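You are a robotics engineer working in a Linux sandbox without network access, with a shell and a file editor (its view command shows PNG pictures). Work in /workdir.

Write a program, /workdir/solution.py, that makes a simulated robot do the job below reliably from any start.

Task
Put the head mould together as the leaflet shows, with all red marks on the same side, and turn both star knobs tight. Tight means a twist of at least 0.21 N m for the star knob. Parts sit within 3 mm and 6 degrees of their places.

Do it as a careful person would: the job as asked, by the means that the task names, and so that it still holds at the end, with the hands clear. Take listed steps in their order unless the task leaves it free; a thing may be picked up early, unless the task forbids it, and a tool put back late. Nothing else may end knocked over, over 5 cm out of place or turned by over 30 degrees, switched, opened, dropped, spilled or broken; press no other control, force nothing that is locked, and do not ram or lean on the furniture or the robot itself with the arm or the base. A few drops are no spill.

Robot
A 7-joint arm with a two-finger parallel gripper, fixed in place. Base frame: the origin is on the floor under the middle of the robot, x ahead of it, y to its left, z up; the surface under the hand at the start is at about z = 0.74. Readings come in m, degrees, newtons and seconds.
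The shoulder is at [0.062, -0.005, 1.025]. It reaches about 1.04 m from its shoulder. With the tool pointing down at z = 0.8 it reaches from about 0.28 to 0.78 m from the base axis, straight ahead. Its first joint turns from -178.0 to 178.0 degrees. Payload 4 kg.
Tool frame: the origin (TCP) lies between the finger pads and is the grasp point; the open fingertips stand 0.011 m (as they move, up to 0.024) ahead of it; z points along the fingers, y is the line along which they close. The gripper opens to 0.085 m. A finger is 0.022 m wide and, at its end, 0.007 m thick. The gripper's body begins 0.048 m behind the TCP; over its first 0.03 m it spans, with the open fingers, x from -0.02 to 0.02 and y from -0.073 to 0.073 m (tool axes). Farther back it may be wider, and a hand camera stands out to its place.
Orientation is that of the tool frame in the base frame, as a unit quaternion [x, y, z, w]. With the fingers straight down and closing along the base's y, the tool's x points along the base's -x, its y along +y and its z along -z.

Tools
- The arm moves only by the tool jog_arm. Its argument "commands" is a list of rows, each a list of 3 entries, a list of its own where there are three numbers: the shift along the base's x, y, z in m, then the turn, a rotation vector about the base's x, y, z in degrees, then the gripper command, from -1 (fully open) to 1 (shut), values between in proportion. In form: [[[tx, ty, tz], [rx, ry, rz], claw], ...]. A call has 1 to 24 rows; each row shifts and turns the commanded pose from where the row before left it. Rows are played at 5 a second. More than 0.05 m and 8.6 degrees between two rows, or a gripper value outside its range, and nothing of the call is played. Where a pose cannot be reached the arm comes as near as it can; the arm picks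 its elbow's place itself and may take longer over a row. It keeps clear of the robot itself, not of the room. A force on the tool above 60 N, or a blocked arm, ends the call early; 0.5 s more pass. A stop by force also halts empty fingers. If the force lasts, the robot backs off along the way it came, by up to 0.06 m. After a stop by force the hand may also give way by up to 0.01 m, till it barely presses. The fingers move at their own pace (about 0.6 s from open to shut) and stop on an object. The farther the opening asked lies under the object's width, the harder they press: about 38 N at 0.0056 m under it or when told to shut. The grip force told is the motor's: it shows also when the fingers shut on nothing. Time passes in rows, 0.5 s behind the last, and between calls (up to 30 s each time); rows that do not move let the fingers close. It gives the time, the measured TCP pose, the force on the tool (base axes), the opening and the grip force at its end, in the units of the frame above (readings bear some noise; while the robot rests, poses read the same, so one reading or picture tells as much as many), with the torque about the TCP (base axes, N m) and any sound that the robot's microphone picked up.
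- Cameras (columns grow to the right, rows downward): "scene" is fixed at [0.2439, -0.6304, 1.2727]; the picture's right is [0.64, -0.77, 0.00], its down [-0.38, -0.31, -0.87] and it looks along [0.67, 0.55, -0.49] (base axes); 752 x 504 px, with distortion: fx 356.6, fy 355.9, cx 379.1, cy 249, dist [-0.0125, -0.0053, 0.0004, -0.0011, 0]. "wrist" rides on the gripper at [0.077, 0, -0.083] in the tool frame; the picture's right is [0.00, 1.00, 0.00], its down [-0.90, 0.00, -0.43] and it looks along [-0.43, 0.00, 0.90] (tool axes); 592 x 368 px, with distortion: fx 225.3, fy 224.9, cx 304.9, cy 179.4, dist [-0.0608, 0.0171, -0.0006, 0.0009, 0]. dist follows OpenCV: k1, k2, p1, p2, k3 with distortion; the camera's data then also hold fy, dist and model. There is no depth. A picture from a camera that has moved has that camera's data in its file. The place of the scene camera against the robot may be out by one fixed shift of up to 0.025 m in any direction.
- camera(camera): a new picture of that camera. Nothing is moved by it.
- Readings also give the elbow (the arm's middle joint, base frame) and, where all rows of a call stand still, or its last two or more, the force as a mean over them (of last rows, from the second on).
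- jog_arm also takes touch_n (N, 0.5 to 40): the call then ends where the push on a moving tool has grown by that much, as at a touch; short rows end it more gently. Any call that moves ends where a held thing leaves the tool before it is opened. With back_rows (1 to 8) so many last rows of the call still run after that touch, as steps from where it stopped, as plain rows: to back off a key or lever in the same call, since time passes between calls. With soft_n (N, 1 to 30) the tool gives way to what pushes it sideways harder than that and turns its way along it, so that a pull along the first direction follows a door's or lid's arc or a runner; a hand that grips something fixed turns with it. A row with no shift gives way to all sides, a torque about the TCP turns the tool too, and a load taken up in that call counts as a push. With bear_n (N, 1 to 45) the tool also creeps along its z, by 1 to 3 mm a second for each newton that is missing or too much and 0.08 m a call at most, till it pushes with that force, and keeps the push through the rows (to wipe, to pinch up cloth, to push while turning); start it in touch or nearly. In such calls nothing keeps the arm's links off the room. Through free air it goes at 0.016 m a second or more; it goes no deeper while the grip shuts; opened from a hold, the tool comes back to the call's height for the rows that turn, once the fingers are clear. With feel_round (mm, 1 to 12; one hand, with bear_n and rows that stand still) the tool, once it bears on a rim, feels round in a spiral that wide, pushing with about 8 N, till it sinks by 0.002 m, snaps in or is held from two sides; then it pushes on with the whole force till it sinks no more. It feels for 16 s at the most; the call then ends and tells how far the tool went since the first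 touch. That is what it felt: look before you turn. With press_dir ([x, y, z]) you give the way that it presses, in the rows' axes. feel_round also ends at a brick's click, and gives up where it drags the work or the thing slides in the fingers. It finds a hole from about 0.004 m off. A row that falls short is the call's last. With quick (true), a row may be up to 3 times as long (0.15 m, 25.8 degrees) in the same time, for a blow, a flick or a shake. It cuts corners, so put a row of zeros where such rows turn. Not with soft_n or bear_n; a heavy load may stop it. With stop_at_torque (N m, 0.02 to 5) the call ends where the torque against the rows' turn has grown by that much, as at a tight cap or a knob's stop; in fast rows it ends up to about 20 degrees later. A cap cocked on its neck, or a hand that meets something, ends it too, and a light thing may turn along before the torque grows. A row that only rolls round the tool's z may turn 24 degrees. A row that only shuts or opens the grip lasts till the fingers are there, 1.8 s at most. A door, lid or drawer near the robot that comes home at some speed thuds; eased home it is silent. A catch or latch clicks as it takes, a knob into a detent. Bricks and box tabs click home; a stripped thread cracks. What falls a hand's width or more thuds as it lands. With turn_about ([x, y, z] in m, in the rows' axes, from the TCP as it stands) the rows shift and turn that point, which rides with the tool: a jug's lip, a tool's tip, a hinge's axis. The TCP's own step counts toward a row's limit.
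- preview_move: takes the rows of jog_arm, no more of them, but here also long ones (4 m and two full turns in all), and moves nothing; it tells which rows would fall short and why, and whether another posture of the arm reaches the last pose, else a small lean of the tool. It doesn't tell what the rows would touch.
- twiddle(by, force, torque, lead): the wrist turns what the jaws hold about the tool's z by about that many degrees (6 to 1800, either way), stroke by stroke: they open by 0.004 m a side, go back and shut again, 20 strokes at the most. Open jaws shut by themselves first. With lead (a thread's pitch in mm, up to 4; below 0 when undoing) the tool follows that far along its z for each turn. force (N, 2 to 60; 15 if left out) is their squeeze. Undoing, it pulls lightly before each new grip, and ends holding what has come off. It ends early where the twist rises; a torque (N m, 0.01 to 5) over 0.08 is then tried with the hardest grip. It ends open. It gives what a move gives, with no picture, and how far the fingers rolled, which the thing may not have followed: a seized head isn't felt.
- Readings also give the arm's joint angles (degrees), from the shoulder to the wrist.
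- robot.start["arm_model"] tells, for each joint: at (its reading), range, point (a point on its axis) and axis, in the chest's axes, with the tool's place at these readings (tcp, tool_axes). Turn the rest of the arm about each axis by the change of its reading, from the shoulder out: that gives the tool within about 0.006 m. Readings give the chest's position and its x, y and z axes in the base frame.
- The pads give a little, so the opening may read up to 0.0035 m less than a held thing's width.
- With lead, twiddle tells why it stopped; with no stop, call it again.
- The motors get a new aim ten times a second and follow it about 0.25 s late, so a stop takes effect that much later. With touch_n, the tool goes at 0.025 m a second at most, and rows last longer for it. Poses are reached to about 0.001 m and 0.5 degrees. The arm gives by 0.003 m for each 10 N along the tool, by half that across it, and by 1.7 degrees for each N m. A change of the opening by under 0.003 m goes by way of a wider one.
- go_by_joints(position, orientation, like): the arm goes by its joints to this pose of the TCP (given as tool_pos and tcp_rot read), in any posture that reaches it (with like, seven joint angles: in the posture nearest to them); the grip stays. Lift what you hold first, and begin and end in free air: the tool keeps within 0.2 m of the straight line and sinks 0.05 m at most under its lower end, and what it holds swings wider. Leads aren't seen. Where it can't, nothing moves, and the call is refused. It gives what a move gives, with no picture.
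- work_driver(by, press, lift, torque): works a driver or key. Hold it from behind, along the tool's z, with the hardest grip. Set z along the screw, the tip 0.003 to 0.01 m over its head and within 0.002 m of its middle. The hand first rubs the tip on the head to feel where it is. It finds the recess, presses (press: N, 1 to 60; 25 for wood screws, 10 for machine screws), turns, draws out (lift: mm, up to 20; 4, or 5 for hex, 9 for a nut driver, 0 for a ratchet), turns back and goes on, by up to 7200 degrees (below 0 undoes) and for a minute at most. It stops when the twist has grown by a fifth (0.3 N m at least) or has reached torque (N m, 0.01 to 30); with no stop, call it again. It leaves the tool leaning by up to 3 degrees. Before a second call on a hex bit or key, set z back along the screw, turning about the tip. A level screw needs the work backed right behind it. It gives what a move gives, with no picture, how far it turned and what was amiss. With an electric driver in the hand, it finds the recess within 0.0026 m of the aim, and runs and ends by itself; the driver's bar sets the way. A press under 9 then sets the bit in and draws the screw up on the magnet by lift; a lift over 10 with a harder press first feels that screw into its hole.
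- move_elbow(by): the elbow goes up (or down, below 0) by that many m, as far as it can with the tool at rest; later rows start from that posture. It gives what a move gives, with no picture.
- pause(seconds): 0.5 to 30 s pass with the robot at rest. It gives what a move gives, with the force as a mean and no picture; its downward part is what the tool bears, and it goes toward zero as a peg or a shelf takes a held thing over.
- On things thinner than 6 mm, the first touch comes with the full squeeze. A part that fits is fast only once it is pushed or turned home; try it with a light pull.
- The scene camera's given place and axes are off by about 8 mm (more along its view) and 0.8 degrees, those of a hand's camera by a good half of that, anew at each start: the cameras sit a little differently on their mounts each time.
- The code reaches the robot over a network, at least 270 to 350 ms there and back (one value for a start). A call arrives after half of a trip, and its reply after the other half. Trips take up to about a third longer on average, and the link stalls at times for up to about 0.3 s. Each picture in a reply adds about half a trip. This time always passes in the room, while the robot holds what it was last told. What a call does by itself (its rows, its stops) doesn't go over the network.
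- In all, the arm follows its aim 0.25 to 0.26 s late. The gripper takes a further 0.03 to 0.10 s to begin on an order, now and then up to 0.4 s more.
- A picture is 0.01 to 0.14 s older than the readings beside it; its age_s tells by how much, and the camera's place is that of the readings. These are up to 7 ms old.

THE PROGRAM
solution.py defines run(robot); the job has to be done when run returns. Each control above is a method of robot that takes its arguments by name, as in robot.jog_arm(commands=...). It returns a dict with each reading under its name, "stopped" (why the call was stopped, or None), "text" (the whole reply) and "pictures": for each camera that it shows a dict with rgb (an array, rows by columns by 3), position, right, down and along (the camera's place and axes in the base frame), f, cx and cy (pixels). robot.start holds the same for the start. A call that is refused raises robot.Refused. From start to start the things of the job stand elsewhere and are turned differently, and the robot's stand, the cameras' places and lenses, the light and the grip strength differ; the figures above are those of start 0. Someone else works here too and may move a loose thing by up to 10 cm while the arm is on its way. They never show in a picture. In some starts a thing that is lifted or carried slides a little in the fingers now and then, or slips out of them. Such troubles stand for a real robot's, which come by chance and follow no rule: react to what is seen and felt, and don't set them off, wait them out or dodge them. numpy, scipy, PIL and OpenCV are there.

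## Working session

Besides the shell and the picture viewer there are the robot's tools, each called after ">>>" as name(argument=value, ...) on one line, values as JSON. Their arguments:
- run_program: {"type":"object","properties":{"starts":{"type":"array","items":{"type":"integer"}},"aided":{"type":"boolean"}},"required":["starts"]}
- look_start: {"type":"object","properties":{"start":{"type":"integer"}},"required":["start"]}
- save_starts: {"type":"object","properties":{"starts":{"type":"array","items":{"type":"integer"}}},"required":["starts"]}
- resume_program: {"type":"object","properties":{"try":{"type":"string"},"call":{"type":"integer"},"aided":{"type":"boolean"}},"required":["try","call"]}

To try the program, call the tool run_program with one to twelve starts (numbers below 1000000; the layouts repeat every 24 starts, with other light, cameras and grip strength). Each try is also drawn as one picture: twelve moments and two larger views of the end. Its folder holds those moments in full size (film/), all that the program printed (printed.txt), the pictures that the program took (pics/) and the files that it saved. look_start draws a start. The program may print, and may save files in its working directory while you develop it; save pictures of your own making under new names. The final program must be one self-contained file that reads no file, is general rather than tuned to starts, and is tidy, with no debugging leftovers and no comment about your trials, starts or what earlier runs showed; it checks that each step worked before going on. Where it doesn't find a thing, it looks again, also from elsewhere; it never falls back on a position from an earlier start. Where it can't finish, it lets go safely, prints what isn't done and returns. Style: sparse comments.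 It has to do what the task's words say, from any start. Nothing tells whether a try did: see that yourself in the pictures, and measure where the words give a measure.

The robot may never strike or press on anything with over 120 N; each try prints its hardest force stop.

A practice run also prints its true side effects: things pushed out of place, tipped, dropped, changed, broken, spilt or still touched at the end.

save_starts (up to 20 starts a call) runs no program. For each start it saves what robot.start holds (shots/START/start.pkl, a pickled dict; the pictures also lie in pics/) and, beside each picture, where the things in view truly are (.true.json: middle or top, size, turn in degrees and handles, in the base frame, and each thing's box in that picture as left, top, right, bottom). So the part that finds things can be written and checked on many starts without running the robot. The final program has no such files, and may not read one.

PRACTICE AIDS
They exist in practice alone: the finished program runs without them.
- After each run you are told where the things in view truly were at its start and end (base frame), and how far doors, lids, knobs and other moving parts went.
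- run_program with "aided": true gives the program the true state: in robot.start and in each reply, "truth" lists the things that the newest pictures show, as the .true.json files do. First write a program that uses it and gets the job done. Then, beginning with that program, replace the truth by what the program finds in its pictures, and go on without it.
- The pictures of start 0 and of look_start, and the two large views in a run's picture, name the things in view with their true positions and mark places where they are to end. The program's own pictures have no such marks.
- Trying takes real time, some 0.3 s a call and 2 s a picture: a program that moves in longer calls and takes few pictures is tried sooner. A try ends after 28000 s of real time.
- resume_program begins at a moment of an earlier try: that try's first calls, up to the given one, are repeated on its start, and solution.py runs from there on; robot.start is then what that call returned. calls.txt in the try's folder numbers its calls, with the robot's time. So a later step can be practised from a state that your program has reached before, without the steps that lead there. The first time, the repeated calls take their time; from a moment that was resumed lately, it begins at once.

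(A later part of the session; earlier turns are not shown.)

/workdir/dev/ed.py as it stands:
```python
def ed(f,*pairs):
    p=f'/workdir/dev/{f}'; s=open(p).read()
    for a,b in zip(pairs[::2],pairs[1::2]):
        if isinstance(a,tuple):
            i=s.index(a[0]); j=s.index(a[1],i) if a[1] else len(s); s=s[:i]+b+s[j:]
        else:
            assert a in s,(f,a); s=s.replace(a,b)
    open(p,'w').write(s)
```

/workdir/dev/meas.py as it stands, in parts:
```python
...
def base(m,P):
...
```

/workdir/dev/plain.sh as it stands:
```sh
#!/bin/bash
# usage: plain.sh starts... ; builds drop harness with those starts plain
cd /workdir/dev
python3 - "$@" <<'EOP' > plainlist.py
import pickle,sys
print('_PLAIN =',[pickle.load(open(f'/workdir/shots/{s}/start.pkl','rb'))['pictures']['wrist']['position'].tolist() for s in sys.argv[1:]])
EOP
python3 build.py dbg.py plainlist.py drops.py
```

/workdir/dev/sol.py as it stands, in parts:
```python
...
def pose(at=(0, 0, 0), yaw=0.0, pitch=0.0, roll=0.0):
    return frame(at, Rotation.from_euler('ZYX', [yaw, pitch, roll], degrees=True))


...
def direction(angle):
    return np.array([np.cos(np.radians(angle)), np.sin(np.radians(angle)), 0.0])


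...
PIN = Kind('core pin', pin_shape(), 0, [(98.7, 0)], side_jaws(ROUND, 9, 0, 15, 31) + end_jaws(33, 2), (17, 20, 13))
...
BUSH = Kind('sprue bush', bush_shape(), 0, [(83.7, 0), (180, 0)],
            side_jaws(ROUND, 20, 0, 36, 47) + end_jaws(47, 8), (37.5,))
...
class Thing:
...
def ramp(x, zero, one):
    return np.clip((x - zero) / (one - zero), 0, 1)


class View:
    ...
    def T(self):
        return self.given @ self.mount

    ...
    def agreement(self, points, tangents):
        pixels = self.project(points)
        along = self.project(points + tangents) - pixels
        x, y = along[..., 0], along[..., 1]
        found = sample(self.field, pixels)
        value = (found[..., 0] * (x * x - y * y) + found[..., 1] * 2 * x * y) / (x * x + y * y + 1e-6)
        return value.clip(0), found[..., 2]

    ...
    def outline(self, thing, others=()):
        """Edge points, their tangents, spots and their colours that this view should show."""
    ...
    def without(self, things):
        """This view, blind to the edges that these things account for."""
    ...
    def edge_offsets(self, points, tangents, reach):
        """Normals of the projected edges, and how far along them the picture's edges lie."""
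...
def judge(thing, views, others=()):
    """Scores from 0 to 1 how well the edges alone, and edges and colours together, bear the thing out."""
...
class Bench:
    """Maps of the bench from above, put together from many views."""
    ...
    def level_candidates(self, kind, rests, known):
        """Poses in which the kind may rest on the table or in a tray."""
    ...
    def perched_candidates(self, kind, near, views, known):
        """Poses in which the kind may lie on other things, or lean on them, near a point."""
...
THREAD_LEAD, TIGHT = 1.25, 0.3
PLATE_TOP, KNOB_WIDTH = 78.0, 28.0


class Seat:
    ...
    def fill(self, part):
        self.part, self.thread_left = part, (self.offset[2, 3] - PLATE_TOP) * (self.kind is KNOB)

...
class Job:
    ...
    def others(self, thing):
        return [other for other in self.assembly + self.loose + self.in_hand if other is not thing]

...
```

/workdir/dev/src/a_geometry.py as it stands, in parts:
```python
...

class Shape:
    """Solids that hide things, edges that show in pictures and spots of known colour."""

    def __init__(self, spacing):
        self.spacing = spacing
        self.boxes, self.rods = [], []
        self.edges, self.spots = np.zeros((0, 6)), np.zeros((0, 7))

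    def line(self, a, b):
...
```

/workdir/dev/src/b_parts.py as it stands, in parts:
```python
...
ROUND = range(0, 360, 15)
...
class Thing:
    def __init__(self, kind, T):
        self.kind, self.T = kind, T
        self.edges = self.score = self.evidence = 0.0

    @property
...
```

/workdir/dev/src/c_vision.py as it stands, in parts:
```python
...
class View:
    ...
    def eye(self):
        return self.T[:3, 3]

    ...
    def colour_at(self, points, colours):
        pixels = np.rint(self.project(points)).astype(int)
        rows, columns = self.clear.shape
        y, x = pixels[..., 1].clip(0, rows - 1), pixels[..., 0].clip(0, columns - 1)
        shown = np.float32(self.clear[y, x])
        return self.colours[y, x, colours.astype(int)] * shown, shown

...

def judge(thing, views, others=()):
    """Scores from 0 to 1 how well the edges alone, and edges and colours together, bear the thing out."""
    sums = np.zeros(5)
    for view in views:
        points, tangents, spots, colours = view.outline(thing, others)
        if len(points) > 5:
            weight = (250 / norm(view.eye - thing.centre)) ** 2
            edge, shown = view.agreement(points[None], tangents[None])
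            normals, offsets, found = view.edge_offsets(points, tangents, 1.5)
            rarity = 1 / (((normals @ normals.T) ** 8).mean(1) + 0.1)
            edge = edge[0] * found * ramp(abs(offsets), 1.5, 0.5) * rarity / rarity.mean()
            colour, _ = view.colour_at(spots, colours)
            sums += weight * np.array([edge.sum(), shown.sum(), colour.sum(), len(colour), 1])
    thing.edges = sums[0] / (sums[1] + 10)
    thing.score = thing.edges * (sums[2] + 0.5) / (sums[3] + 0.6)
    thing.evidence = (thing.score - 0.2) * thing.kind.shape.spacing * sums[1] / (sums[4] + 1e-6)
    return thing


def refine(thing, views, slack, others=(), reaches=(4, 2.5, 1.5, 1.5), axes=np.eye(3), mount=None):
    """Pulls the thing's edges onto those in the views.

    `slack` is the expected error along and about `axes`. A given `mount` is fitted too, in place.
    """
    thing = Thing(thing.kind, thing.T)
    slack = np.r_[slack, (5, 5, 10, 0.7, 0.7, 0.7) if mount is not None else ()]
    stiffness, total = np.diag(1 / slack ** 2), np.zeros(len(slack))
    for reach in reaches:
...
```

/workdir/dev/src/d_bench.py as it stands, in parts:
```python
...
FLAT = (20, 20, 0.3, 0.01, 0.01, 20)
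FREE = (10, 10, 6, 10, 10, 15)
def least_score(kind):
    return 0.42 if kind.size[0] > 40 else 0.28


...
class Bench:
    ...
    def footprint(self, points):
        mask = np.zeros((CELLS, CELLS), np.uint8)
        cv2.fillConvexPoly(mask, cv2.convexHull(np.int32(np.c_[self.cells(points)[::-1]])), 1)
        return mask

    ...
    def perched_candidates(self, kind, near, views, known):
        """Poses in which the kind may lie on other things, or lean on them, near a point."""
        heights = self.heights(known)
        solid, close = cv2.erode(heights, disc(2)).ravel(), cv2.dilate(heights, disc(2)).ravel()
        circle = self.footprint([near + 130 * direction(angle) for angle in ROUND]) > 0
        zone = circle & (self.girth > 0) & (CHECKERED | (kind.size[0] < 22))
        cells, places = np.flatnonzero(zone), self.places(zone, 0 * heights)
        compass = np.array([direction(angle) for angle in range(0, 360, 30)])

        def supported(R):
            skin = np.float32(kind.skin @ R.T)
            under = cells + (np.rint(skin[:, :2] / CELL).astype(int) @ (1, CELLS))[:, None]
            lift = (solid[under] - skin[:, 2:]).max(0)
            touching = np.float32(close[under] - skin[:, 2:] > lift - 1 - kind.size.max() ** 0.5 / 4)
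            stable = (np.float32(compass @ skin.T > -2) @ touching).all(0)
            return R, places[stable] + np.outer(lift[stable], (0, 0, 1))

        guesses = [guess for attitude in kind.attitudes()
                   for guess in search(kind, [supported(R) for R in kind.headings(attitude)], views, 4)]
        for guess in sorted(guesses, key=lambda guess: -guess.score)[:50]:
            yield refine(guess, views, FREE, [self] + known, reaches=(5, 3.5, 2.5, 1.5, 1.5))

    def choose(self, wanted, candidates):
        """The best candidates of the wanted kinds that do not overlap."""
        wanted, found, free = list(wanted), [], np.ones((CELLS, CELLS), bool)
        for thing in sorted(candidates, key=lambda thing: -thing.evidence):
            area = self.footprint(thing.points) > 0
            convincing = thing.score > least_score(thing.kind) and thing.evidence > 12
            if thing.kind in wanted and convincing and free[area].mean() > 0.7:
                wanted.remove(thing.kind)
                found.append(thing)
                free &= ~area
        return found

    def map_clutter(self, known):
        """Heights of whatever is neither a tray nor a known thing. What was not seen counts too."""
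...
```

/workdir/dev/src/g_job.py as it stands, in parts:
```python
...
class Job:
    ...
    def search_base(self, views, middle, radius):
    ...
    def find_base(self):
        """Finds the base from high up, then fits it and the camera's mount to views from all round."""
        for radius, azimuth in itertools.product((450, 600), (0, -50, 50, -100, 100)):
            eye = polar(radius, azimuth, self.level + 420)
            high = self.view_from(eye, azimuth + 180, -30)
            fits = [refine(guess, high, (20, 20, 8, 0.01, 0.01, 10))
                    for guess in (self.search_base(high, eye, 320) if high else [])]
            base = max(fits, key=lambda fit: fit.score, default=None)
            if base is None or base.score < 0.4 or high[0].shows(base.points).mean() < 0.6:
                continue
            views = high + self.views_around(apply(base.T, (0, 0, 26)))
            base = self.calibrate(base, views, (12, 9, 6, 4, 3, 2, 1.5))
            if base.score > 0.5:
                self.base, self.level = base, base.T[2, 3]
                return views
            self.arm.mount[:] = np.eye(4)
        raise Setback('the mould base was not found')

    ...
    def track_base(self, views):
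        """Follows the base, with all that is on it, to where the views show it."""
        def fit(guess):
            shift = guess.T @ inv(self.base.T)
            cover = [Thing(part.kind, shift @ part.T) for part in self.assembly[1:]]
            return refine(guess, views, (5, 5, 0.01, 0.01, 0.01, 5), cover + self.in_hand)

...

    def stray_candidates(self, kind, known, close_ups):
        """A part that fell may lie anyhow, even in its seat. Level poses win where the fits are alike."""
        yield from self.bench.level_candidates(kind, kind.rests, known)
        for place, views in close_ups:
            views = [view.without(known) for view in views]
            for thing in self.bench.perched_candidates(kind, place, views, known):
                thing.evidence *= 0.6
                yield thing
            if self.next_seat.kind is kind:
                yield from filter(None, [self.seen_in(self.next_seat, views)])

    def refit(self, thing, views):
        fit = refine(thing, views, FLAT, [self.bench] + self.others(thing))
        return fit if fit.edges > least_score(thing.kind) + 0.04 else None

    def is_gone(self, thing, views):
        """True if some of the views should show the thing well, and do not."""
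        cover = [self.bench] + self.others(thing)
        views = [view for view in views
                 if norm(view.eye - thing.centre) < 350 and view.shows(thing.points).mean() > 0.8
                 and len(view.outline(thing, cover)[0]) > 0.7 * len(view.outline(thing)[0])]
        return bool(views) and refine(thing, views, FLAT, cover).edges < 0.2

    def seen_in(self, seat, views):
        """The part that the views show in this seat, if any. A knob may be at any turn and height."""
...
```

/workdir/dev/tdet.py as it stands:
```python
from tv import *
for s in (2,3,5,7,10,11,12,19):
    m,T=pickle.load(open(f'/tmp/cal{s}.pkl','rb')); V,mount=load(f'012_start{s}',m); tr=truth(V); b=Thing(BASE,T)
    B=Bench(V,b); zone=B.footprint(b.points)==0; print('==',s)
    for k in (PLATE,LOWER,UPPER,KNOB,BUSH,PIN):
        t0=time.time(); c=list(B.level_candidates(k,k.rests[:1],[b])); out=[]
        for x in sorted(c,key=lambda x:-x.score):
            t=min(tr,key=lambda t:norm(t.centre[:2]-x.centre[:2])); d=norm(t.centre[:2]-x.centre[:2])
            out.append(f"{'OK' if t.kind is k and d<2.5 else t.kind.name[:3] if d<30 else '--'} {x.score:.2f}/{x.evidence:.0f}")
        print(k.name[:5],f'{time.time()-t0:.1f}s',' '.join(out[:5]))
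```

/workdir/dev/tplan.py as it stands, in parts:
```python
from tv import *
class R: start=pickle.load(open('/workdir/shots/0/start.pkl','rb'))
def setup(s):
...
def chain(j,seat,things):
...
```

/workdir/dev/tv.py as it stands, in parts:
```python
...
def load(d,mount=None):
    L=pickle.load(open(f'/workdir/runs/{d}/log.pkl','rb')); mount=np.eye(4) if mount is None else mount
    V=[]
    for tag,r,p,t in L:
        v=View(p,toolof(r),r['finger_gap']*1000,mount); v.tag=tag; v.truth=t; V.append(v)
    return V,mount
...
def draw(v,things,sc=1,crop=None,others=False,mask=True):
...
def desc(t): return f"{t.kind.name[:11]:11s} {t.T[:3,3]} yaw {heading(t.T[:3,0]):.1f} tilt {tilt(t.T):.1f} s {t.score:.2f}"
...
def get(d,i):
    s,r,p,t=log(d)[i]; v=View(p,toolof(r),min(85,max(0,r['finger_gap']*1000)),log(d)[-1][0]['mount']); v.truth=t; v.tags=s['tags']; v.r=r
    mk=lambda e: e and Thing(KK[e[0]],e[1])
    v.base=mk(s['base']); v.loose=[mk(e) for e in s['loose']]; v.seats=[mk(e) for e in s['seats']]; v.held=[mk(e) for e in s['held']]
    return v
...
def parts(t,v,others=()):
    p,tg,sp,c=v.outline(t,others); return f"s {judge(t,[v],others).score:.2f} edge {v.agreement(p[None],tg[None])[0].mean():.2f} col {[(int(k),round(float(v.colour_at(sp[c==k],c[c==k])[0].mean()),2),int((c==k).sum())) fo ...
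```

```bash
cd /workdir; tail -12 runs/015_start0/dbg.txt | cut -c1-200; cat > dev/show.sh <<'EOF'
#!/bin/bash
grep -v "^        [a-z]\|  hold \|  base True\|settle\|changed by as much\|^  File\|^    [_a-z~^]" /workdir/runs/$1/dbg.txt | cut -c1-150
EOF
chmod +x dev/show.sh; dev/show.sh 015_start16 | grep -v '~~\|^^'; dev/show.sh 015_start21| grep -v '~~\|^^'
```

```text
  File "solution.py", line 1531, in fit_part
    self.insert(seat, spin)
    ~~~~~~~~~~~^^^^^^^^^^^^
  File "solution.py", line 1644, in g
    try: r = f(self, *a, **k)
             ~^^^^^^^^^^^^^^^
  File "solution.py", line 1462, in insert
    for offsets in (FEELING_ROUND[:1], FEELING_ROUND):
                    ^^^^^^^^^^^^^
NameError: name 'FEELING_ROUND' is not defined

 154.9   202 #17 END
  81.4   124 #13 survey mould [583.9  59.6 739.8] y-87.5 t0.0 s0.71 e0.71 mount [ 1.2  2.1 -1.7] 
  81.4   132 #13 PICK core  [ 617.8 -206.6  743.7] y0.1 t0.0 s0.53 e0.55 w9 lean 0 roll -100 open 18 cost 0.0
 134.8   176 #15   picked gap 8.7 hold [-0.2 -0.2 40.3] moved [0.4 0.1 0. ] [-18.8, 53.4, 3.1, 71.9, -2.8, 54.7, -97.5]
 139.2   182 #15 DROP top core  [589.   32.  850.5] y0.3 t0.3 s0.00 e0.00
 144.0   187 #15 SETBACK the core pin slipped out of the fingers
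 209.7   311 #28   choose 
            core  [740.3 381.7 751.7] y94.8 t97.9 s0.30 e0.30 ev12 
            core  [588.4  31.8 759. ] y-120.2 t79.7 s0.36 e0.36 ev8 
            core  [747.  263.5 753.8] y89.4 t99.7 s0.26 e0.26 ev8 
            core  [642.3 207.6 747.9] y-4.8 t97.5 s0.25 e0.27 ev6
 209.7   312 #28 survey mould [583.8  59.5 739.8] y-87.5 t0.0 s0.71 e0.71 mount [ 1.2  2.1 -1.7] 
 209.7   316 #28 PICK core  [740.3 381.7 751.7] y94.8 t97.9 s0.30 e0.30 w9 lean 40 roll -98 open 18 cost 25.3
 250.9   344 #30 SETBACK the core pin is not where it was
 357.0   506 #47   choose 
            core  [812.5 171.  750.9] y-99.2 t95.9 s0.29 e0.29 ev14 
            core  [742.  271.4 758. ] y109.9 t92.8 s0.29 e0.29 ev9 
            core  [746.  260.9 752.1] y92.2 t96.9 s0.27 e0.27 ev8 
            core  [745.6 279.6 753.2] y91.3 t100.2 s0.26 e0.26 ev8
 357.0   507 #47 survey mould [583.9  59.5 739.8] y-87.5 t0.0 s0.71 e0.71 mount [ 1.2  2.1 -1.7] 
 357.0   510 #47 PICK core  [812.5 171.  750.9] y-99.2 t95.9 s0.29 e0.29 w33 lean 47 roll -32 open 6 cost 24.2
 409.4   545 #49 SETBACK the fingers did not close on the core pin
 517.5   750 #66   choose 
            core  [747.9 260.9 753.3] y86.1 t98.2 s0.26 e0.26 ev8 
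            core  [587.5  32.2 758.9] y-113.9 t78.9 s0.34 e0.34 ev8 
            core  [588.4  31.7 759.1] y-121.5 t79.5 s0.32 e0.32 ev6 
            core  [748.5 250.4 746.5] y103.2 t84.9 s0.29 e0.30 ev6
 517.5   752 #66 survey mould [583.9  59.5 739.8] y-87.5 t0.0 s0.71 e0.71 mount [ 1.2  2.1 -1.7] 
 517.5   756 #66 PICK core  [765.7   4.7 739.8] y0.8 t0.0 s0.57 e0.58 w9 lean 8 roll -132 open 18 cost 1.5
 574.9   794 #68   picked gap 8.6 hold [-1.2 -1.4 42.7] moved [ 0.4 -0.2  0. ] [-2.3, 65.3, 0.9, 45.5, -8.0, 64.3, -127.9]
 594.4   817 #70   put down core  [455.  109.  739.8] y60.0 t0.0 s0.00 e0.00
 596.5   819 #70 Traceback (most recent call last):
             ~^^^^^^^^^^^^^^^
                    ^^^^^^^^^^^^^
NameError: name 'FEELING_ROUND' is not defined

 596.5   819 #70 END
  83.4   119 #13 survey mould [452.9  79.5 739.5] y-167.7 t0.0 s0.70 e0.71 mount [ 0.1 -0.5  7.8] 
  83.4   130 #13 PICK core  [527.  -30.2 739.3] y0.1 t0.0 s0.62 e0.62 w9 lean 0 roll 94 open 18 cost 0.0
 137.4   173 #15   picked gap 8.9 hold [ 0.1  0.1 40.9] moved [ 0.2 -0.5  0. ] [-5.2, 41.6, -1.6, 101.1, 1.3, 37.6, 93.1]
 140.7   176 #15 DROP top core  [488.8 100.8 851.1] y0.2 t0.0 s0.00 e0.00
 145.5   181 #15 SETBACK the core pin slipped out of the fingers
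 218.2   306 #27   choose 
            core  [488.9 101.9 757.7] y-0.1 t0.8 s0.63 e0.63 ev24 
            core  [488.9 101.9 757.8] y159.8 t0.7 s0.63 e0.63 ev24 
            core  [489.4 103.4 759.3] y-119.3 t12.7 s0.36 e0.37 ev12 
            core  [489.  102.9 763.8] y-101.9 t33.9 s0.27 e0.28 ev6
 218.2   307 #27 survey mould [452.9  79.6 739.5] y-167.7 t0.0 s0.70 e0.71 mount [ 0.1 -0.5  7.8] 
 218.2   313 #27 PICK core  [488.9 101.9 757.7] y-0.1 t0.8 s0.63 e0.63 w9 lean 0 roll -29 open 18 cost 0.0
 269.3   349 #29   picked gap 8.7 hold [ 0.2 -0.2 41.4] moved [-0. -0.  0.] [13.6, 36.9, 0.6, 106.5, -0.8, 36.5, -28.5]
 287.1   372 #31   put down core  [469.3 -30.5 739.5] y0.0 t0.0 s0.00 e0.00
 289.2   373 #31 Traceback (most recent call last):
             ~^^^^^^^^^^^^^^^
                    ^^^^^^^^^^^^^
NameError: name 'FEELING_ROUND' is not defined

 289.2   373 #31 END
```

```bash
cd /workdir/dev; cat > names.py <<'EOF'
import symtable,builtins,re,sys
src=open('/workdir/dev/sol.py').read(); top=symtable.symtable(src,'s','exec')
G={s.get_name() for s in top.get_symbols() if s.is_assigned() or s.is_imported() or s.is_namespace()}
def walk(t):
    for s in t.get_symbols():
        if s.is_global() and s.is_referenced() and s.get_name() not in G and not hasattr(builtins,s.get_name()): print('UNDEFINED',t.get_name(),s.get_name())
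    for c in t.get_children(): walk(c)
walk(top)
for n in set(G)|set(re.findall(r'def (\w+)',src))|set(re.findall(r'self\.(\w+)',src)):
    if len(re.findall(r'\b'+n+r'\b',src))<2 and n!='run': print('ONCE',n)
for i,l in enumerate(src.split('\n')):
    if len(l)>120: print('LONG',i+1,l[:50])
EOF
python3 - <<'EOF'
from ed import ed
ed('src/g_job.py',"PLATE_TOP, KNOB_WIDTH = 78.0, 28.0\n","PLATE_TOP, KNOB_WIDTH = 78.0, 28.0\nFEELING_ROUND = [np.zeros(3)] + [radius * direction(angle) for radius in (0.9, 1.8) for angle in range(0, 360, 60)]\n")
EOF
./py names.py; cat mont.py
cat > /tmp/t6.py <<'EOF'
from tv import *
d='015_start16'; V=[get(d,i) for i in range(16,20)]
t=Thing(PIN,pose((588.4,31.8,759),-120.2,79.7)); 
print([x for v in V for x in v.truth if x['name']=='core pin' and abs(x['centre'][1]-.017)<.02][:1])
W=[v.without([V[0].base]) for v in V]
ims=[draw(v,[t],4,40,mask=False) for v in V]
for w,v in zip(W,V):
    print(parts(t,v,[v.base]),'|',judge(t,[w],[v.base]).score,t.evidence)
    w.image=w.image*(0.4+0.6*w.field[...,2:]); ims.append(draw(w,[t],4,40,mask=False))
cv2.imwrite('/tmp/a.png',np.vstack([np.hstack(ims[:4]),np.hstack(ims[4:])]))
EOF
./py /tmp/t6.py
```

```text
import cv2,sys,numpy as np,os
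def mont(files,out,cols=2,scale=1.,rot=True,crop=None):
    ims=[]
    for f in files:
        im=cv2.imread(f) if isinstance(f,str) else f
        if crop: im=im[crop[1]:crop[3],crop[0]:crop[2]]
        if rot: im=im[::-1,::-1]
        im=cv2.resize(im,None,fx=scale,fy=scale,interpolation=cv2.INTER_CUBIC if scale>1 else cv2.INTER_AREA)
        if isinstance(f,str): cv2.putText(im,os.path.basename(f)[:12],(3,14),0,0.5,(0,255,255),1)
        ims.append(im)
    h=max(i.shape[0] for i in ims);w=max(i.shape[1] for i in ims)
    ims=[np.pad(i,((0,h-i.shape[0]),(0,w-i.shape[1]),(0,0))) for i in ims]
    while len(ims)%cols: ims.append(ims[0]*0)
    cv2.imwrite(out,np.vstack([np.hstack(ims[i:i+cols]) for i in range(0,len(ims),cols)]))
if __name__=='__main__':
    import argparse
    p=argparse.ArgumentParser();p.add_argument('f',nargs='+');p.add_argument('-o',default='/tmp/a.png');p.add_argument('-c',type=int,default=2);p.add_argument('-s',type=float,default=1);p.add_argument('-n',action='store_true');p.add_argument('--crop',type=int,nargs=4)
    a=p.parse_args();mont(a.f,a.o,a.c,a.s,not a.n,a.crop)
[{'name': 'core pin', 'centre': [0.766, 0.004, 0.756], 'size': [0.016, 0.016, 0.033], 'yaw': -90.0, 'tilt': 0, 'foot_top_z': [0.74, 0.773]}]
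s 0.31 edge 0.50 col [(0, 1.0, 15)] | 0.2874252254880415 10.097773699526396
s 0.25 edge 0.47 col [(0, 1.0, 14)] | 0.16915286496607246 -1.9633698433837043
s 0.33 edge 0.58 col [(0, 1.0, 15)] | 0.43274100791558556 16.15184349543709
s 0.32 edge 0.43 col [(0, 1.0, 15)] | 0.3078528115432617 11.22531694770016
```

View /tmp/a.png

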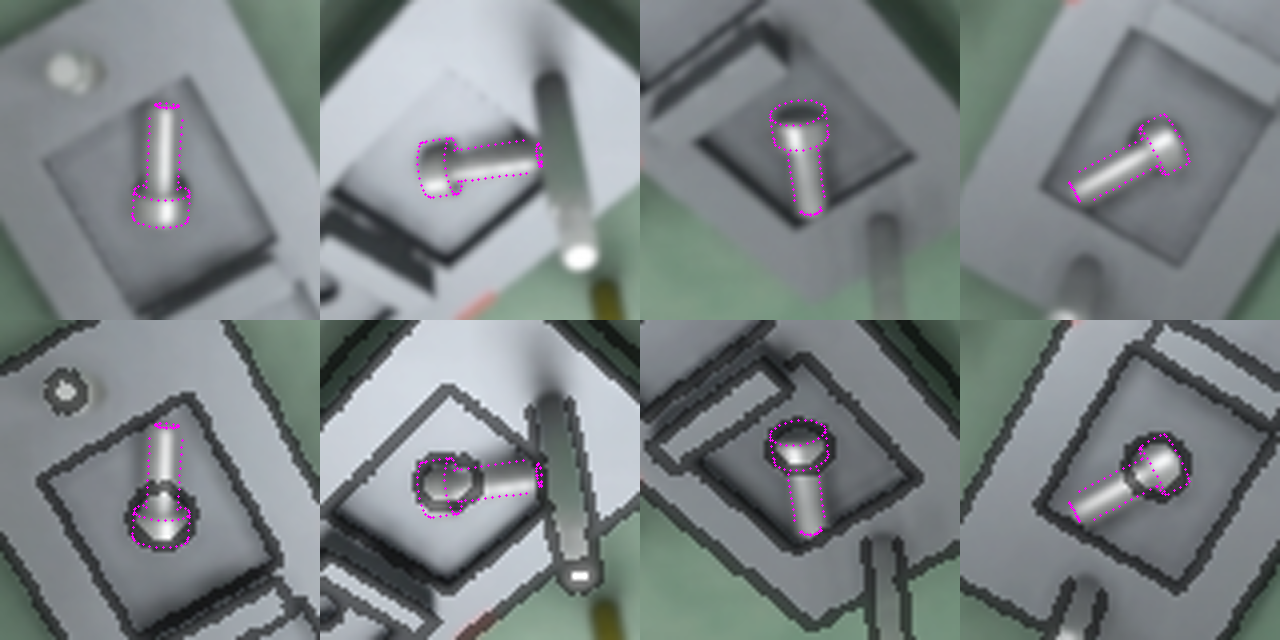

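```bash
cd /workdir/dev; cat > /tmp/t7.py <<'EOF'
from tv import *
def weakest(thing,views,others):
    s=np.zeros(2)
    for view in views:
        points, tangents, spots, colours = view.outline(thing, others)
        if len(points) > 5:
            weight = (250 / norm(view.eye - thing.centre)) ** 2
            edge, shown = view.agreement(points[None], tangents[None])
            normals, offsets, found = view.edge_offsets(points, tangents, 1.5)
            alike=(normals @ normals.T) ** 8
            edge = edge[0] * found * ramp(abs(offsets), 1.5, 0.5)
            U=(normals@np.array([direction(a)[:2] for a in range(0,180,15)]).T)**4
            s+=weight*shown.sum()*np.array([((edge@U)/(shown[0]@U+1)).min(),1])
    return s[0]/(s[1]+10)
class R: start=pickle.load(open('/workdir/shots/0/start.pkl','rb'))
for d,a,b,k,at in (('015_start16',16,29,PIN,(589,32)),('015_start16',31,48,PIN,(589,32)),('014_start8',66,79,BUSH,(643,43))):
    V=[get(d,i) for i in range(a,b)]; v=get(d,b)
    j=Job(R); j.base=v.base; j.level=j.base.T[2,3]; j.bench=B=Bench(V,j.base); j.loose=V[0].loose
    for s,p in zip(j.seats,v.seats): s.fill(p)
    known=j.assembly+j.loose; W=[x.without(known) for x in V]
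    print('true',[(t.kind.name[:3],round(float(judge(t,V,[B]+j.others(t)).edges),2),round(float(weakest(t,V,[B]+j.others(t))),2)) for t in j.loose])
    for name,c in (('level',B.level_candidates(k,k.rests,known)),('perch',B.perched_candidates(k,np.r_[at,760.],W[:4],known))):
        c=sorted([judge(t,W,[B]+known) for t in c],key=lambda t:-t.evidence); print(name,*['\n   '+desc(t)+f' ev {t.evidence:.0f} w {weakest(t,W,[B]+known):.2f}' for t in c[:4]])
EOF
./py /tmp/t7.py
```

```text
true [('cla', 0.86, 0.79), ('low', 0.62, 0.55), ('low', 0.63, 0.53), ('upp', 0.7, 0.57), ('upp', 0.63, 0.52), ('spr', 0.63, 0.54), ('cor', 0.6, 0.46), ('sta', 0.46, 0.38), ('sta', 0.55, 0.47)]
level 
   core pin    [740.29 381.69 751.67] yaw 94.8 tilt 97.9 s 0.30 ev 13 w 0.01 
   core pin    [746.97 263.45 753.82] yaw 89.4 tilt 99.7 s 0.26 ev 8 w 0.02 
   core pin    [642.25 207.58 747.92] yaw -4.8 tilt 97.5 s 0.25 ev 6 w 0.01 
   core pin    [ 560.15 -335.42  753.28] yaw 14.4 tilt 98.4 s 0.23 ev 5 w 0.11
perch 
   core pin    [588.37  31.77 758.96] yaw -120.2 tilt 79.7 s 0.37 ev 16 w 0.23 
   core pin    [587.24  32.69 760.05] yaw -113.1 tilt 81.0 s 0.31 ev 12 w 0.19 
   core pin    [592.81  29.5  762.51] yaw -125.6 tilt 85.2 s 0.26 ev 8 w 0.17 
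   core pin    [558.55 114.53 774.82] yaw 96.3 tilt 113.7 s 0.20 ev -0 w 0.06
true [('cla', 0.86, 0.78), ('low', 0.64, 0.56), ('low', 0.7, 0.66), ('upp', 0.7, 0.58), ('upp', 0.63, 0.52), ('spr', 0.62, 0.53), ('cor', 0.61, 0.47), ('sta', 0.44, 0.37), ('sta', 0.55, 0.47)]
level 
   core pin    [812.51 170.99 750.86] yaw -99.2 tilt 95.9 s 0.29 ev 14 w 0.19 
   core pin    [745.97 260.87 752.06] yaw 92.2 tilt 96.9 s 0.27 ev 8 w 0.01 
   core pin    [745.63 279.62 753.2 ] yaw 91.3 tilt 100.2 s 0.26 ev 8 w 0.01 
   core pin    [740.67 379.28 752.33] yaw 93.5 tilt 99.0 s 0.29 ev 7 w 0.01
perch 
   core pin    [587.61  32.72 762.23] yaw -107.4 tilt 84.6 s 0.30 ev 9 w 0.16 
   core pin    [592.69  29.62 762.23] yaw -126.6 tilt 84.4 s 0.24 ev 5 w 0.15 
   core pin    [561.46 116.61 773.95] yaw 79.1 tilt 113.1 s 0.22 ev 1 w 0.05 
   core pin    [592.79  30.84 765.97] yaw 51.3 tilt 96.9 s 0.21 ev 1 w 0.10
true [('sta', 0.58, 0.49), ('sta', 0.58, 0.53)]
level 
   sprue bush  [710.78  45.48 745.85] yaw -23.6 tilt 83.1 s 0.46 ev 48 w 0.37 
   sprue bush  [721.03  40.7  745.42] yaw -30.4 tilt 84.4 s 0.17 ev -7 w 0.13 
   sprue bush  [748.8   29.38 787.57] yaw -179.8 tilt 179.7 s 0.14 ev -11 w 0.10 
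   sprue bush  [742.83  32.42 746.52] yaw 158.4 tilt 85.6 s 0.14 ev -11 w 0.04
perch 
   sprue bush  [710.91  45.52 745.68] yaw -22.2 tilt 82.7 s 0.45 ev 47 w 0.37 
   sprue bush  [722.81  40.95 741.89] yaw -30.5 tilt 75.0 s 0.17 ev -6 w 0.12 
   sprue bush  [745.42  28.21 787.68] yaw -180.0 tilt 174.7 s 0.15 ev -9 w 0.11 
   sprue bush  [734.89  29.21 785.17] yaw 162.9 tilt 160.3 s 0.14 ev -9 w 0.14
```

```bash
cd /workdir/dev; python3 - <<'EOF'
from ed import ed
ed('src/c_vision.py',
("def judge(","def refine("),'''def judge(thing, views, others=()):
    """Scores from 0 to 1 how well the edges bear the thing out.

    The full score also asks for the right colours and for edges in every direction, which a mere line lacks.
    """
    sums = np.zeros(6)
    for view in views:
        points, tangents, spots, colours = view.outline(thing, others)
        if len(points) > 5:
            (edge,), (shown,) = view.agreement(points[None], tangents[None])
            normals, offsets, found = view.edge_offsets(points, tangents, 1.5)
            edge = edge * found * ramp(abs(offsets), 1.5, 0.5)
            rarity = 1 / (((normals @ normals.T) ** 8).mean(1) + 0.1)
            facing = (normals @ COMPASS[:, :2].T) ** 4
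            weakest = (edge @ facing / (shown @ facing + 1)).min() * shown.sum()
            colour, _ = view.colour_at(spots, colours)
            weight = (250 / norm(view.eye - thing.centre)) ** 2
            sums += weight * np.array([edge @ rarity / rarity.mean(), weakest, shown.sum(), colour.sum(), len(spots), 1])
    matched, weakest, edge_count, coloured, spot_count, view_count = sums
    thing.edges = matched / (edge_count + 10)
    thing.score = np.sqrt(matched * weakest) / (edge_count + 10) * (coloured + 0.5) / (spot_count + 0.6)
    thing.evidence = (thing.score - 0.17) * thing.kind.shape.spacing * edge_count / (view_count + 1e-6)
    return thing


''')
ed('src/a_geometry.py',"class Shape:","COMPASS = np.array([direction(angle) for angle in range(0, 360, 15)])\n\n\nclass Shape:")
ed('src/b_parts.py',"        self.edges = self.score = self.evidence = 0.0\n","        self.edges, self.score, self.evidence = 1.0, 1.0, 0.0\n")
ed('src/d_bench.py',
"return 0.42 if kind.size[0] > 40 else 0.28","return 0.38 if kind.size[0] > 40 else 0.22",
"self.footprint([near + 130 * direction(angle) for angle in ROUND]) > 0","self.footprint(near + 130 * COMPASS) > 0",
"        compass = np.array([direction(angle) for angle in range(0, 360, 30)])\n","",
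"np.float32(compass @","np.float32(COMPASS[::2] @",
("        for guess in sorted(guesses, key","    def choose"),'''        best = sorted(map(fit, sorted(guesses, key=lambda guess: guess.score)[-50:]), key=lambda thing: thing.evidence)
        for thing in best[-3:]:
            for nudge in np.random.default_rng(0).normal(0, (2, 2, 2, 6, 6, 6), (20, 6)):
                guess = Thing(kind, thing.T @ pose(kind.centre + nudge[:3], *nudge[3:]) @ pose(-kind.centre))
                thing = max(thing, fit(guess), key=lambda thing: thing.evidence)
            yield thing

''',
"        guesses = [guess for attitude",'''        def fit(guess):
            return refine(guess, views, FREE, [self] + known, reaches=(5, 3.5, 2.5, 1.5, 1.5))

        guesses = [guess for attitude''',
"            convincing = thing.score > least_score(thing.kind) and thing.evidence > 12\n            if thing.kind in wanted and convincing and free[area].mean() > 0.7:",
"            if thing.kind in wanted and thing.score > least_score(thing.kind) and free[area].mean() > 0.7:")
ed('src/g_job.py',
("    def stray_candidates","    def is_gone"),'''    def stray_candidates(self, kind, known, close_ups):
        """A part that fell may lie anyhow, even in its seat. Of like fits, near and level ones win."""
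        things, seat = list(self.bench.level_candidates(kind, kind.rests, known)), self.next_seat
        odds = [1.0] * len(things)
        for place, views in close_ups:
            views = [view.without(known) for view in views]
            things += self.bench.perched_candidates(kind, place, views, known)
            if seat.kind is kind and not seat.part:
                things += filter(None, [self.seen_in(seat, views)])
        views = [view.without(known) for view in self.bench.views]
        for thing, weight in itertools.zip_longest(things, odds, fillvalue=0.8):
            distance = min((norm(thing.centre - place) for place, _ in close_ups), default=0)
            judge(thing, views, [self.bench] + known).evidence *= weight / (1 + (distance / 200) ** 2)
        return things

    def refit(self, thing, views):
        fit = refine(thing, views, FLAT, [self.bench] + self.others(thing))
        return fit if fit.edges > min(least_score(thing.kind) + 0.09, max(0.65 * thing.edges, 0.2)) else None

''')
EOF
cat > /tmp/t7.py <<'EOF'
from tv import *
class R: start=pickle.load(open('/workdir/shots/0/start.pkl','rb'))
def stray(d,a,b,k,at,n=4):
    V=[get(d,i) for i in range(a,b)]; v=V[0]
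    j=Job(R); j.base=v.base; j.level=j.base.T[2,3]; j.loose=V[0].loose
    for s,p in zip(j.seats,v.seats): s.fill(p)
    j.track_base(V); j.bench=B=Bench(V,j.base); j.loose=[f for f in (j.refit(t,V) for t in j.loose) if f]
    known=j.assembly+j.loose; t0=time.time()
    c=sorted(j.stray_candidates(k,known,[(np.r_[at,760.],V[:n])]),key=lambda t:-t.evidence); print(d,round(time.time()-t0),*['\n   '+desc(t)+f' ev {t.evidence:.0f}' for t in c[:4]])
    return j,V,c
if __name__=='__main__':
  for x in (('015_start16',16,29,PIN,(589,32)),('015_start16',31,48,PIN,(589,32))):
    j,V,c=stray(*x); j.loose.append(c[0]); j.bench.map_clutter(j.assembly+j.loose)
    import tplan; tplan.chain(j,j.seats[0],[c[0]])
EOF
./py names.py; ./py /tmp/t7.py; sed -i 's/for s in (2,3,5,7,10,11,12,19)/for s in (3,10,11)/' tdet.py; ./py tdet.py
```

```text
LONG 517             sums += weight * np.array([edge @ rari
015_start16 67 
   core pin    [588.43  31.32 758.35] yaw -142.4 tilt 78.1 s 0.30 ev 10 
   core pin    [588.44  31.39 758.41] yaw -115.9 tilt 78.3 s 0.30 ev 10 
   core pin    [591.71  28.68 757.02] yaw -100.0 tilt 75.6 s 0.25 ev 7 
   core pin    [ 560.15 -335.42  753.28] yaw 14.4 tilt 98.4 s 0.16 ev -0
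core  [580.  17. 762.] t78 w9 lean 40 roll 41->50 open 6 hold [-24.  -2.  15.] cost 20.0 crowd 0.0 VIA [459. 124. 749.] t99 2.6s
  core  [456. 108. 746.] t99 w9 lean 40 roll -84->89 open 18 hold [-22.   0.  27.] cost 9.0 crowd 0.0 VIA [456. 108. 740.] t0 1.7s
  core  [456. 108. 756.] t0 w9 lean 0 roll -105->-98 open 18 hold [-0.  0. 41.] cost 0.0 crowd 0.0  4.1s
015_start16 85 
   core pin    [588.23  31.68 758.83] yaw -110.1 tilt 78.8 s 0.28 ev 7 
   core pin    [588.22  31.66 758.74] yaw -96.9 tilt 78.5 s 0.28 ev 7 
   core pin    [812.51 170.99 750.86] yaw -99.2 tilt 95.9 s 0.24 ev 4 
   core pin    [527.86 656.89 748.55] yaw -76.7 tilt 98.9 s 0.11 ev -1
core  [580.  18. 762.] t79 w9 lean 40 roll 43->54 open 6 hold [-24.   1.  14.] cost 19.5 crowd 0.0 VIA [459. 124. 749.] t99 1.4s
  core  [456. 108. 746.] t99 w9 lean 40 roll -84->89 open 18 hold [-22.  -0.  27.] cost 9.3 crowd 0.0 VIA [456. 108. 740.] t0 1.4s
  core  [456. 108. 756.] t0 w9 lean 0 roll -105->-98 open 18 hold [-0.  0. 41.] cost 0.0 crowd 0.0  2.9s
== 3
clamp 3.4s OK 0.74/291 -- 0.15/-8 cla 0.15/-9 low 0.14/-14 cla 0.14/-18
lower 2.5s OK 0.63/192 OK 0.56/171 upp 0.36/67 upp 0.29/53 low 0.12/-20
upper 2.4s OK 0.60/101 OK 0.55/102 low 0.50/87 low 0.40/67 low 0.15/-6
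star  1.3s OK 0.39/37 OK 0.39/47 -- 0.17/-0 -- 0.13/-9 -- 0.07/-21
sprue 0.3s OK 0.47/59
core  1.0s OK 0.60/73 OK 0.33/23 low 0.19/4 low 0.14/-4 -- 0.12/-8
== 10
clamp 2.9s OK 0.79/317 -- 0.20/15 cla 0.18/6 cla 0.18/5 -- 0.14/-16
lower 1.8s OK 0.65/236 OK 0.60/145 upp 0.41/133 upp 0.34/71 low 0.13/-15
upper 1.6s OK 0.67/175 low 0.62/142 OK 0.60/110 low 0.56/86 upp 0.23/15
star  1.0s OK 0.46/60 OK 0.46/61 -- 0.15/-5 -- 0.10/-14 -- 0.10/-14
sprue 0.2s OK 0.53/50
core  0.8s OK 0.56/63 OK 0.52/50 -- 0.13/-8 -- 0.12/-8 -- 0.08/-13
== 11
clamp 2.1s OK 0.85/466 -- 0.18/3 low 0.14/-11 -- 0.14/-19 cla 0.14/-24
lower 1.4s OK 0.64/147 OK 0.62/246 upp 0.36/83 upp 0.31/55
upper 1.6s OK 0.65/134 OK 0.58/101 low 0.55/135 low 0.46/62 low 0.13/-13
star  1.0s OK 0.46/61 OK 0.44/53 -- 0.12/-10 low 0.09/-17 -- 0.09/-13
sprue 0.3s OK 0.49/53
core  0.9s OK 0.56/68 OK 0.44/43 low 0.23/11 low 0.13/-6 low 0.11/-11
```

```bash
cd /workdir/dev; python3 - <<'EOF'
from ed import ed
ed('src/c_vision.py',"            weight = (250 / norm(view.eye - thing.centre)) ** 2\n            sums += weight * np.array([edge @ rarity / rarity.mean(), weakest, shown.sum(), colour.sum(), len(spots), 1])",
"            tally = np.array([edge @ rarity / rarity.mean(), weakest, shown.sum(), colour.sum(), len(spots), 1])\n            sums += tally * (250 / norm(view.eye - thing.centre)) ** 2")
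ed('src/g_job.py',"base.score < 0.4 or","base.score < 0.3 or","if base.score > 0.5:","if base.score > 0.42:")
EOF
cat > /tmp/t8.py <<'EOF'
from tv import *
class R: start=pickle.load(open('/workdir/shots/0/start.pkl','rb'))
for d in '015_start0 015_start11 015_start21 013_start5 013_start19 014_start6'.split():
    V=[get(d,i) for i in range(5)]; b=get(d,6).base; s2=judge(b,V).score
    v=V[0]; v.mount=np.eye(4); j=Job(R)
    print(d,[round(float(refine(g,[v],(20,20,8,.01,.01,10)).score),2) for g in j.search_base([v],v.eye,320)],round(s2,2))
EOF
./py names.py; ./py /tmp/t8.py; ./plain.sh 0 11
```

```text
015_start0 [0.66, 0.18, 0.17] 0.73
015_start11 [] 0.73
015_start21 [0.5, 0.17, 0.1, 0.23] 0.68
013_start5 [0.68, 0.23, 0.16] 0.71
013_start19 [0.66, 0.23, 0.18] 0.76
014_start6 [0.7, 0.15, 0.18] 0.7
```

>>> run_program(starts=[0,11,16,21], aided=true)

```text
start 0: the program ran to its end; ended at 1314 s after 556 calls; force stops 0; side effects: none; picture: runs/016_start0/film.png
truly, at the start (base frame, m): mould base middle [0.621, 0.038, 0.785], turned 84.0 degrees; core pin middle [0.669, -0.268, 0.76], turned -140.0 degrees; lower mould block middle [0.578, 0.321, 0.76], turned -95.0 degrees; upper mould block middle [0.674, 0.237, 0.756], turned 151.0 degrees; core pin middle [0.673, -0.203, 0.76], turned 71.0 degrees; lower mould block middle [0.582, 0.237, 0.76], turned -79.0 degrees; upper mould block middle [0.805, 0.195, 0.752], turned 19.0 degrees; clamp plate middle [0.78, 0.029, 0.745], turned -90.0 degrees; sprue bush middle [0.531, -0.115, 0.763], turned -88.0 degrees; star knob middle [0.528, 0.119, 0.75], turned 128.0 degrees; star knob middle [0.497, 0.033, 0.75], turned -21.0 degrees; block tray middle [0.62, 0.281, 0.748],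 turned -87.0 degrees
truly, at the end (base frame, m): mould base middle [0.621, 0.038, 0.785], turned 84.0 degrees; lower mould block middle [0.624, 0.071, 0.774], turned 84.0 degrees; upper mould block middle [0.617, 0.005, 0.796], turned 84.0 degrees; lower mould block middle [0.618, 0.005, 0.774], turned 84.0 degrees; upper mould block middle [0.625, 0.072, 0.796], turned 84.0 degrees; clamp plate middle [0.621, 0.038, 0.813], turned -96.0 degrees; sprue bush middle [0.621, 0.038, 0.805], turned 88.0 degrees; star knob middle [0.614, -0.034, 0.828], turned 98.0 degrees; star knob middle [0.628, 0.111, 0.828], turned 62.0 degrees; block tray middle [0.62, 0.281, 0.748], turned -87.0 degrees; drilled block middle [0.8, -0.11, 0.75], turned -90.0 degrees; leaflet middle [0.957, 0.087, 0.873], turned -89.0 degrees; pin tray middle [0.655, -0.197, 0.748], turned -94.0 degrees
Setback: the fingers did not close on the star knob.
The mould is together and tight.

start 11: the program ran to its end; ended at 1588 s after 688 calls; force stops 0; side effects: none; picture: runs/016_start11/film.png
truly, at the start (base frame, m): mould base middle [0.383, -0.51, 0.785], turned 49.0 degrees; core pin middle [0.299, -0.819, 0.756], turned -139.0 degrees; lower mould block middle [0.637, -0.356, 0.76], turned -152.0 degrees; upper mould block middle [0.389, -0.259, 0.752], turned -83.0 degrees; core pin middle [0.123, -0.552, 0.756], turned 93.0 degrees; lower mould block middle [0.569, -0.406, 0.76], turned -136.0 degrees; upper mould block middle [0.516, -0.627, 0.752], turned 143.0 degrees; clamp plate middle [0.425, -0.607, 0.745], turned -135.0 degrees; sprue bush middle [0.256, -0.567, 0.763], turned 147.0 degrees; star knob middle [0.378, -0.369, 0.75], turned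 -17.0 degrees; star knob middle [0.046, -0.599, 0.75], turned -169.0 degrees
truly, at the end (base frame, m): mould base middle [0.383, -0.51, 0.785], turned 49.0 degrees; lower mould block middle [0.405, -0.485, 0.774], turned 49.0 degrees; upper mould block middle [0.361, -0.535, 0.796], turned 48.0 degrees; lower mould block middle [0.361, -0.535, 0.774], turned 48.0 degrees; upper mould block middle [0.405, -0.485, 0.796], turned 49.0 degrees; clamp plate middle [0.383, -0.51, 0.813], turned 49.0 degrees; sprue bush middle [0.383, -0.51, 0.805], turned 155.0 degrees; star knob middle [0.335, -0.565, 0.828], turned -28.0 degrees; star knob middle [0.431, -0.455, 0.828], turned -102.0 degrees; drilled block middle [0.382, -0.749, 0.75], turned -135.0 degrees; pin tray middle [0.219, -0.714, 0.748], turned -135.0 degrees; leaflet middle [0.614, -0.756, 0.873], turned -135.0 degrees; block tray middle [0.627, -0.413, 0.748], turned -144.0 degrees
Setback: the core pin slipped out of the fingers.
Setback: the core pin slipped out of the fingers.
The mould is together and tight.

start 16: the program ran to its end; ended at 2906 s after 1391 calls; force stops 0; side effects: none; picture: runs/016_start16/film.png
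truly, at the start (base frame, m): mould base middle [0.584, 0.059, 0.785], turned -88.0 degrees; core pin middle [0.766, 0.004, 0.756], turned -90.0 degrees; lower mould block middle [0.612, 0.349, 0.76], turned -95.0 degrees; upper mould block middle [0.466, 0.246, 0.752], turned 100.0 degrees; core pin middle [0.618, -0.207, 0.76], turned 29.0 degrees; lower mould block middle [0.616, 0.265, 0.76], turned -79.0 degrees; upper mould block middle [0.705, 0.304, 0.756], turned 140.0 degrees; clamp plate middle [0.692, 0.054, 0.745], turned -90.0 degrees; sprue bush middle [0.498, 0.037, 0.763], turned 151.0 degrees; star knob middle [0.678, -0.24, 0.75], turned 8.0 degrees; star knob middle [0.488, -0.087, 0.75], turned 136.0 degrees; block tray middle [0.654, 0.309, 0.748], turned -87.0 degrees
truly, at the end (base frame, m): mould base middle [0.584, 0.059, 0.785], turned -88.0 degrees; core pin middle [0.648, -0.14, 0.747], turned -70.0 degrees; lower mould block middle [0.585, 0.026, 0.774], turned -88.0 degrees; upper mould block middle [0.582, 0.093, 0.796], turned -88.0 degrees; lower mould block middle [0.582, 0.092, 0.774], turned -88.0 degrees; upper mould block middle [0.585, 0.027, 0.796], turned -88.0 degrees; clamp plate middle [0.584, 0.059, 0.813], turned 92.0 degrees; sprue bush middle [0.584, 0.06, 0.805], turned 69.0 degrees; star knob middle [0.581, 0.132, 0.835], turned -88.0 degrees; star knob middle [0.587, -0.014, 0.835], turned -103.0 degrees; drilled block middle [0.75, -0.11, 0.75], turned -90.0 degrees; pin tray middle [0.565, -0.244, 0.748], turned -75.0 degrees; leaflet middle [0.913, -0.005, 0.873], turned -89.0 degrees; block tray middle [0.654, 0.309, 0.748], turned -87.0 degrees
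Setback: the core pin slipped out of the fingers.
Setback: the core pin slipped out of the fingers.
Setback: the fingers did not close on the core pin.
Setback: the fingers did not close on the core pin.
Setback: the fingers did not close on the core pin.
Setback: the fingers did not close on the core pin.
Setback: the fingers did not close on the core pin.
Setback: the lower block slipped out of the fingers.
Setback: the lower block slipped out of the fingers.
Setback: the upper block slipped out of the fingers.
Setback: the upper block slipped out of the fingers.
Setback: the clamp plate slipped out of the fingers.
Setback: the sprue bush slipped out of the fingers.
Setback: the star knob slipped out of the fingers.
Setback: no star knob was found that the hand can take.
Setback: the star knob slipped out of the fingers.
The mould is together and tight.

start 21: the program ran to its end; ended at 2826 s after 1360 calls; force stops 0; side effects: none; picture: runs/016_start21/film.png
truly, at the start (base frame, m): mould base middle [0.453, 0.079, 0.785], turned -168.0 degrees; core pin middle [0.721, -0.011, 0.756], turned -104.0 degrees; lower mould block middle [0.477, 0.364, 0.76], turned -87.0 degrees; upper mould block middle [0.572, 0.364, 0.756], turned 171.0 degrees; core pin middle [0.527, -0.03, 0.756], turned 110.0 degrees; lower mould block middle [0.493, 0.282, 0.76], turned -71.0 degrees; upper mould block middle [0.666, 0.317, 0.752], turned 64.0 degrees; clamp plate middle [0.701, 0.11, 0.745], turned -86.0 degrees; sprue bush middle [0.641, 0.078, 0.763], turned -33.0 degrees; star knob middle [0.509, -0.247, 0.754], turned -161.0 degrees; star knob middle [0.728, -0.208, 0.75], turned 24.0 degrees; pin tray middle [0.539, -0.234, 0.748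], turned -98.0 degrees
truly, at the end (base frame, m): mould base middle [0.453, 0.079, 0.785], turned -168.0 degrees; core pin middle [0.421, 0.072, 0.766], turned 172.0 degrees; lower mould block middle [0.485, 0.086, 0.774], turned -168.0 degrees; upper mould block middle [0.572, 0.364, 0.756], turned 171.0 degrees; lower mould block middle [0.458, -0.049, 0.766], turned -180.0 degrees; upper mould block middle [0.485, 0.086, 0.796], turned -168.0 degrees; clamp plate middle [0.452, 0.079, 0.812], turned -168.0 degrees; sprue bush middle [0.452, 0.079, 0.805], turned -114.0 degrees; star knob middle [0.524, 0.095, 0.835], turned 26.0 degrees; star knob middle [0.381, 0.064, 0.835], turned 72.0 degrees; block tray middle [0.524, 0.331, 0.748], turned -79.0 degrees; pin tray middle [0.539, -0.234, 0.748], turned -98.0 degrees; drilled block middle [0.75, -0.11, 0.75], turned -90.0 degrees
Setback: the core pin slipped out of the fingers.
Setback: the core pin slipped out of the fingers.
Setback: the lower block slipped out of the fingers.
Setback: the lower block is not where it was.
Setback: the lower block slipped out of the fingers.
Setback: the upper block slipped out of the fingers.
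Setback: the upper block slipped out of the fingers.
Setback: the clamp plate slipped out of the fingers.
Setback: the sprue bush slipped out of the fingers.
Setback: the sprue bush slipped out of the fingers.
Setback: the sprue bush is not where it was.
Setback: the star knob slipped out of the fingers.
Setback: the star knob slipped out of the fingers.
The mould is together and tight.
```

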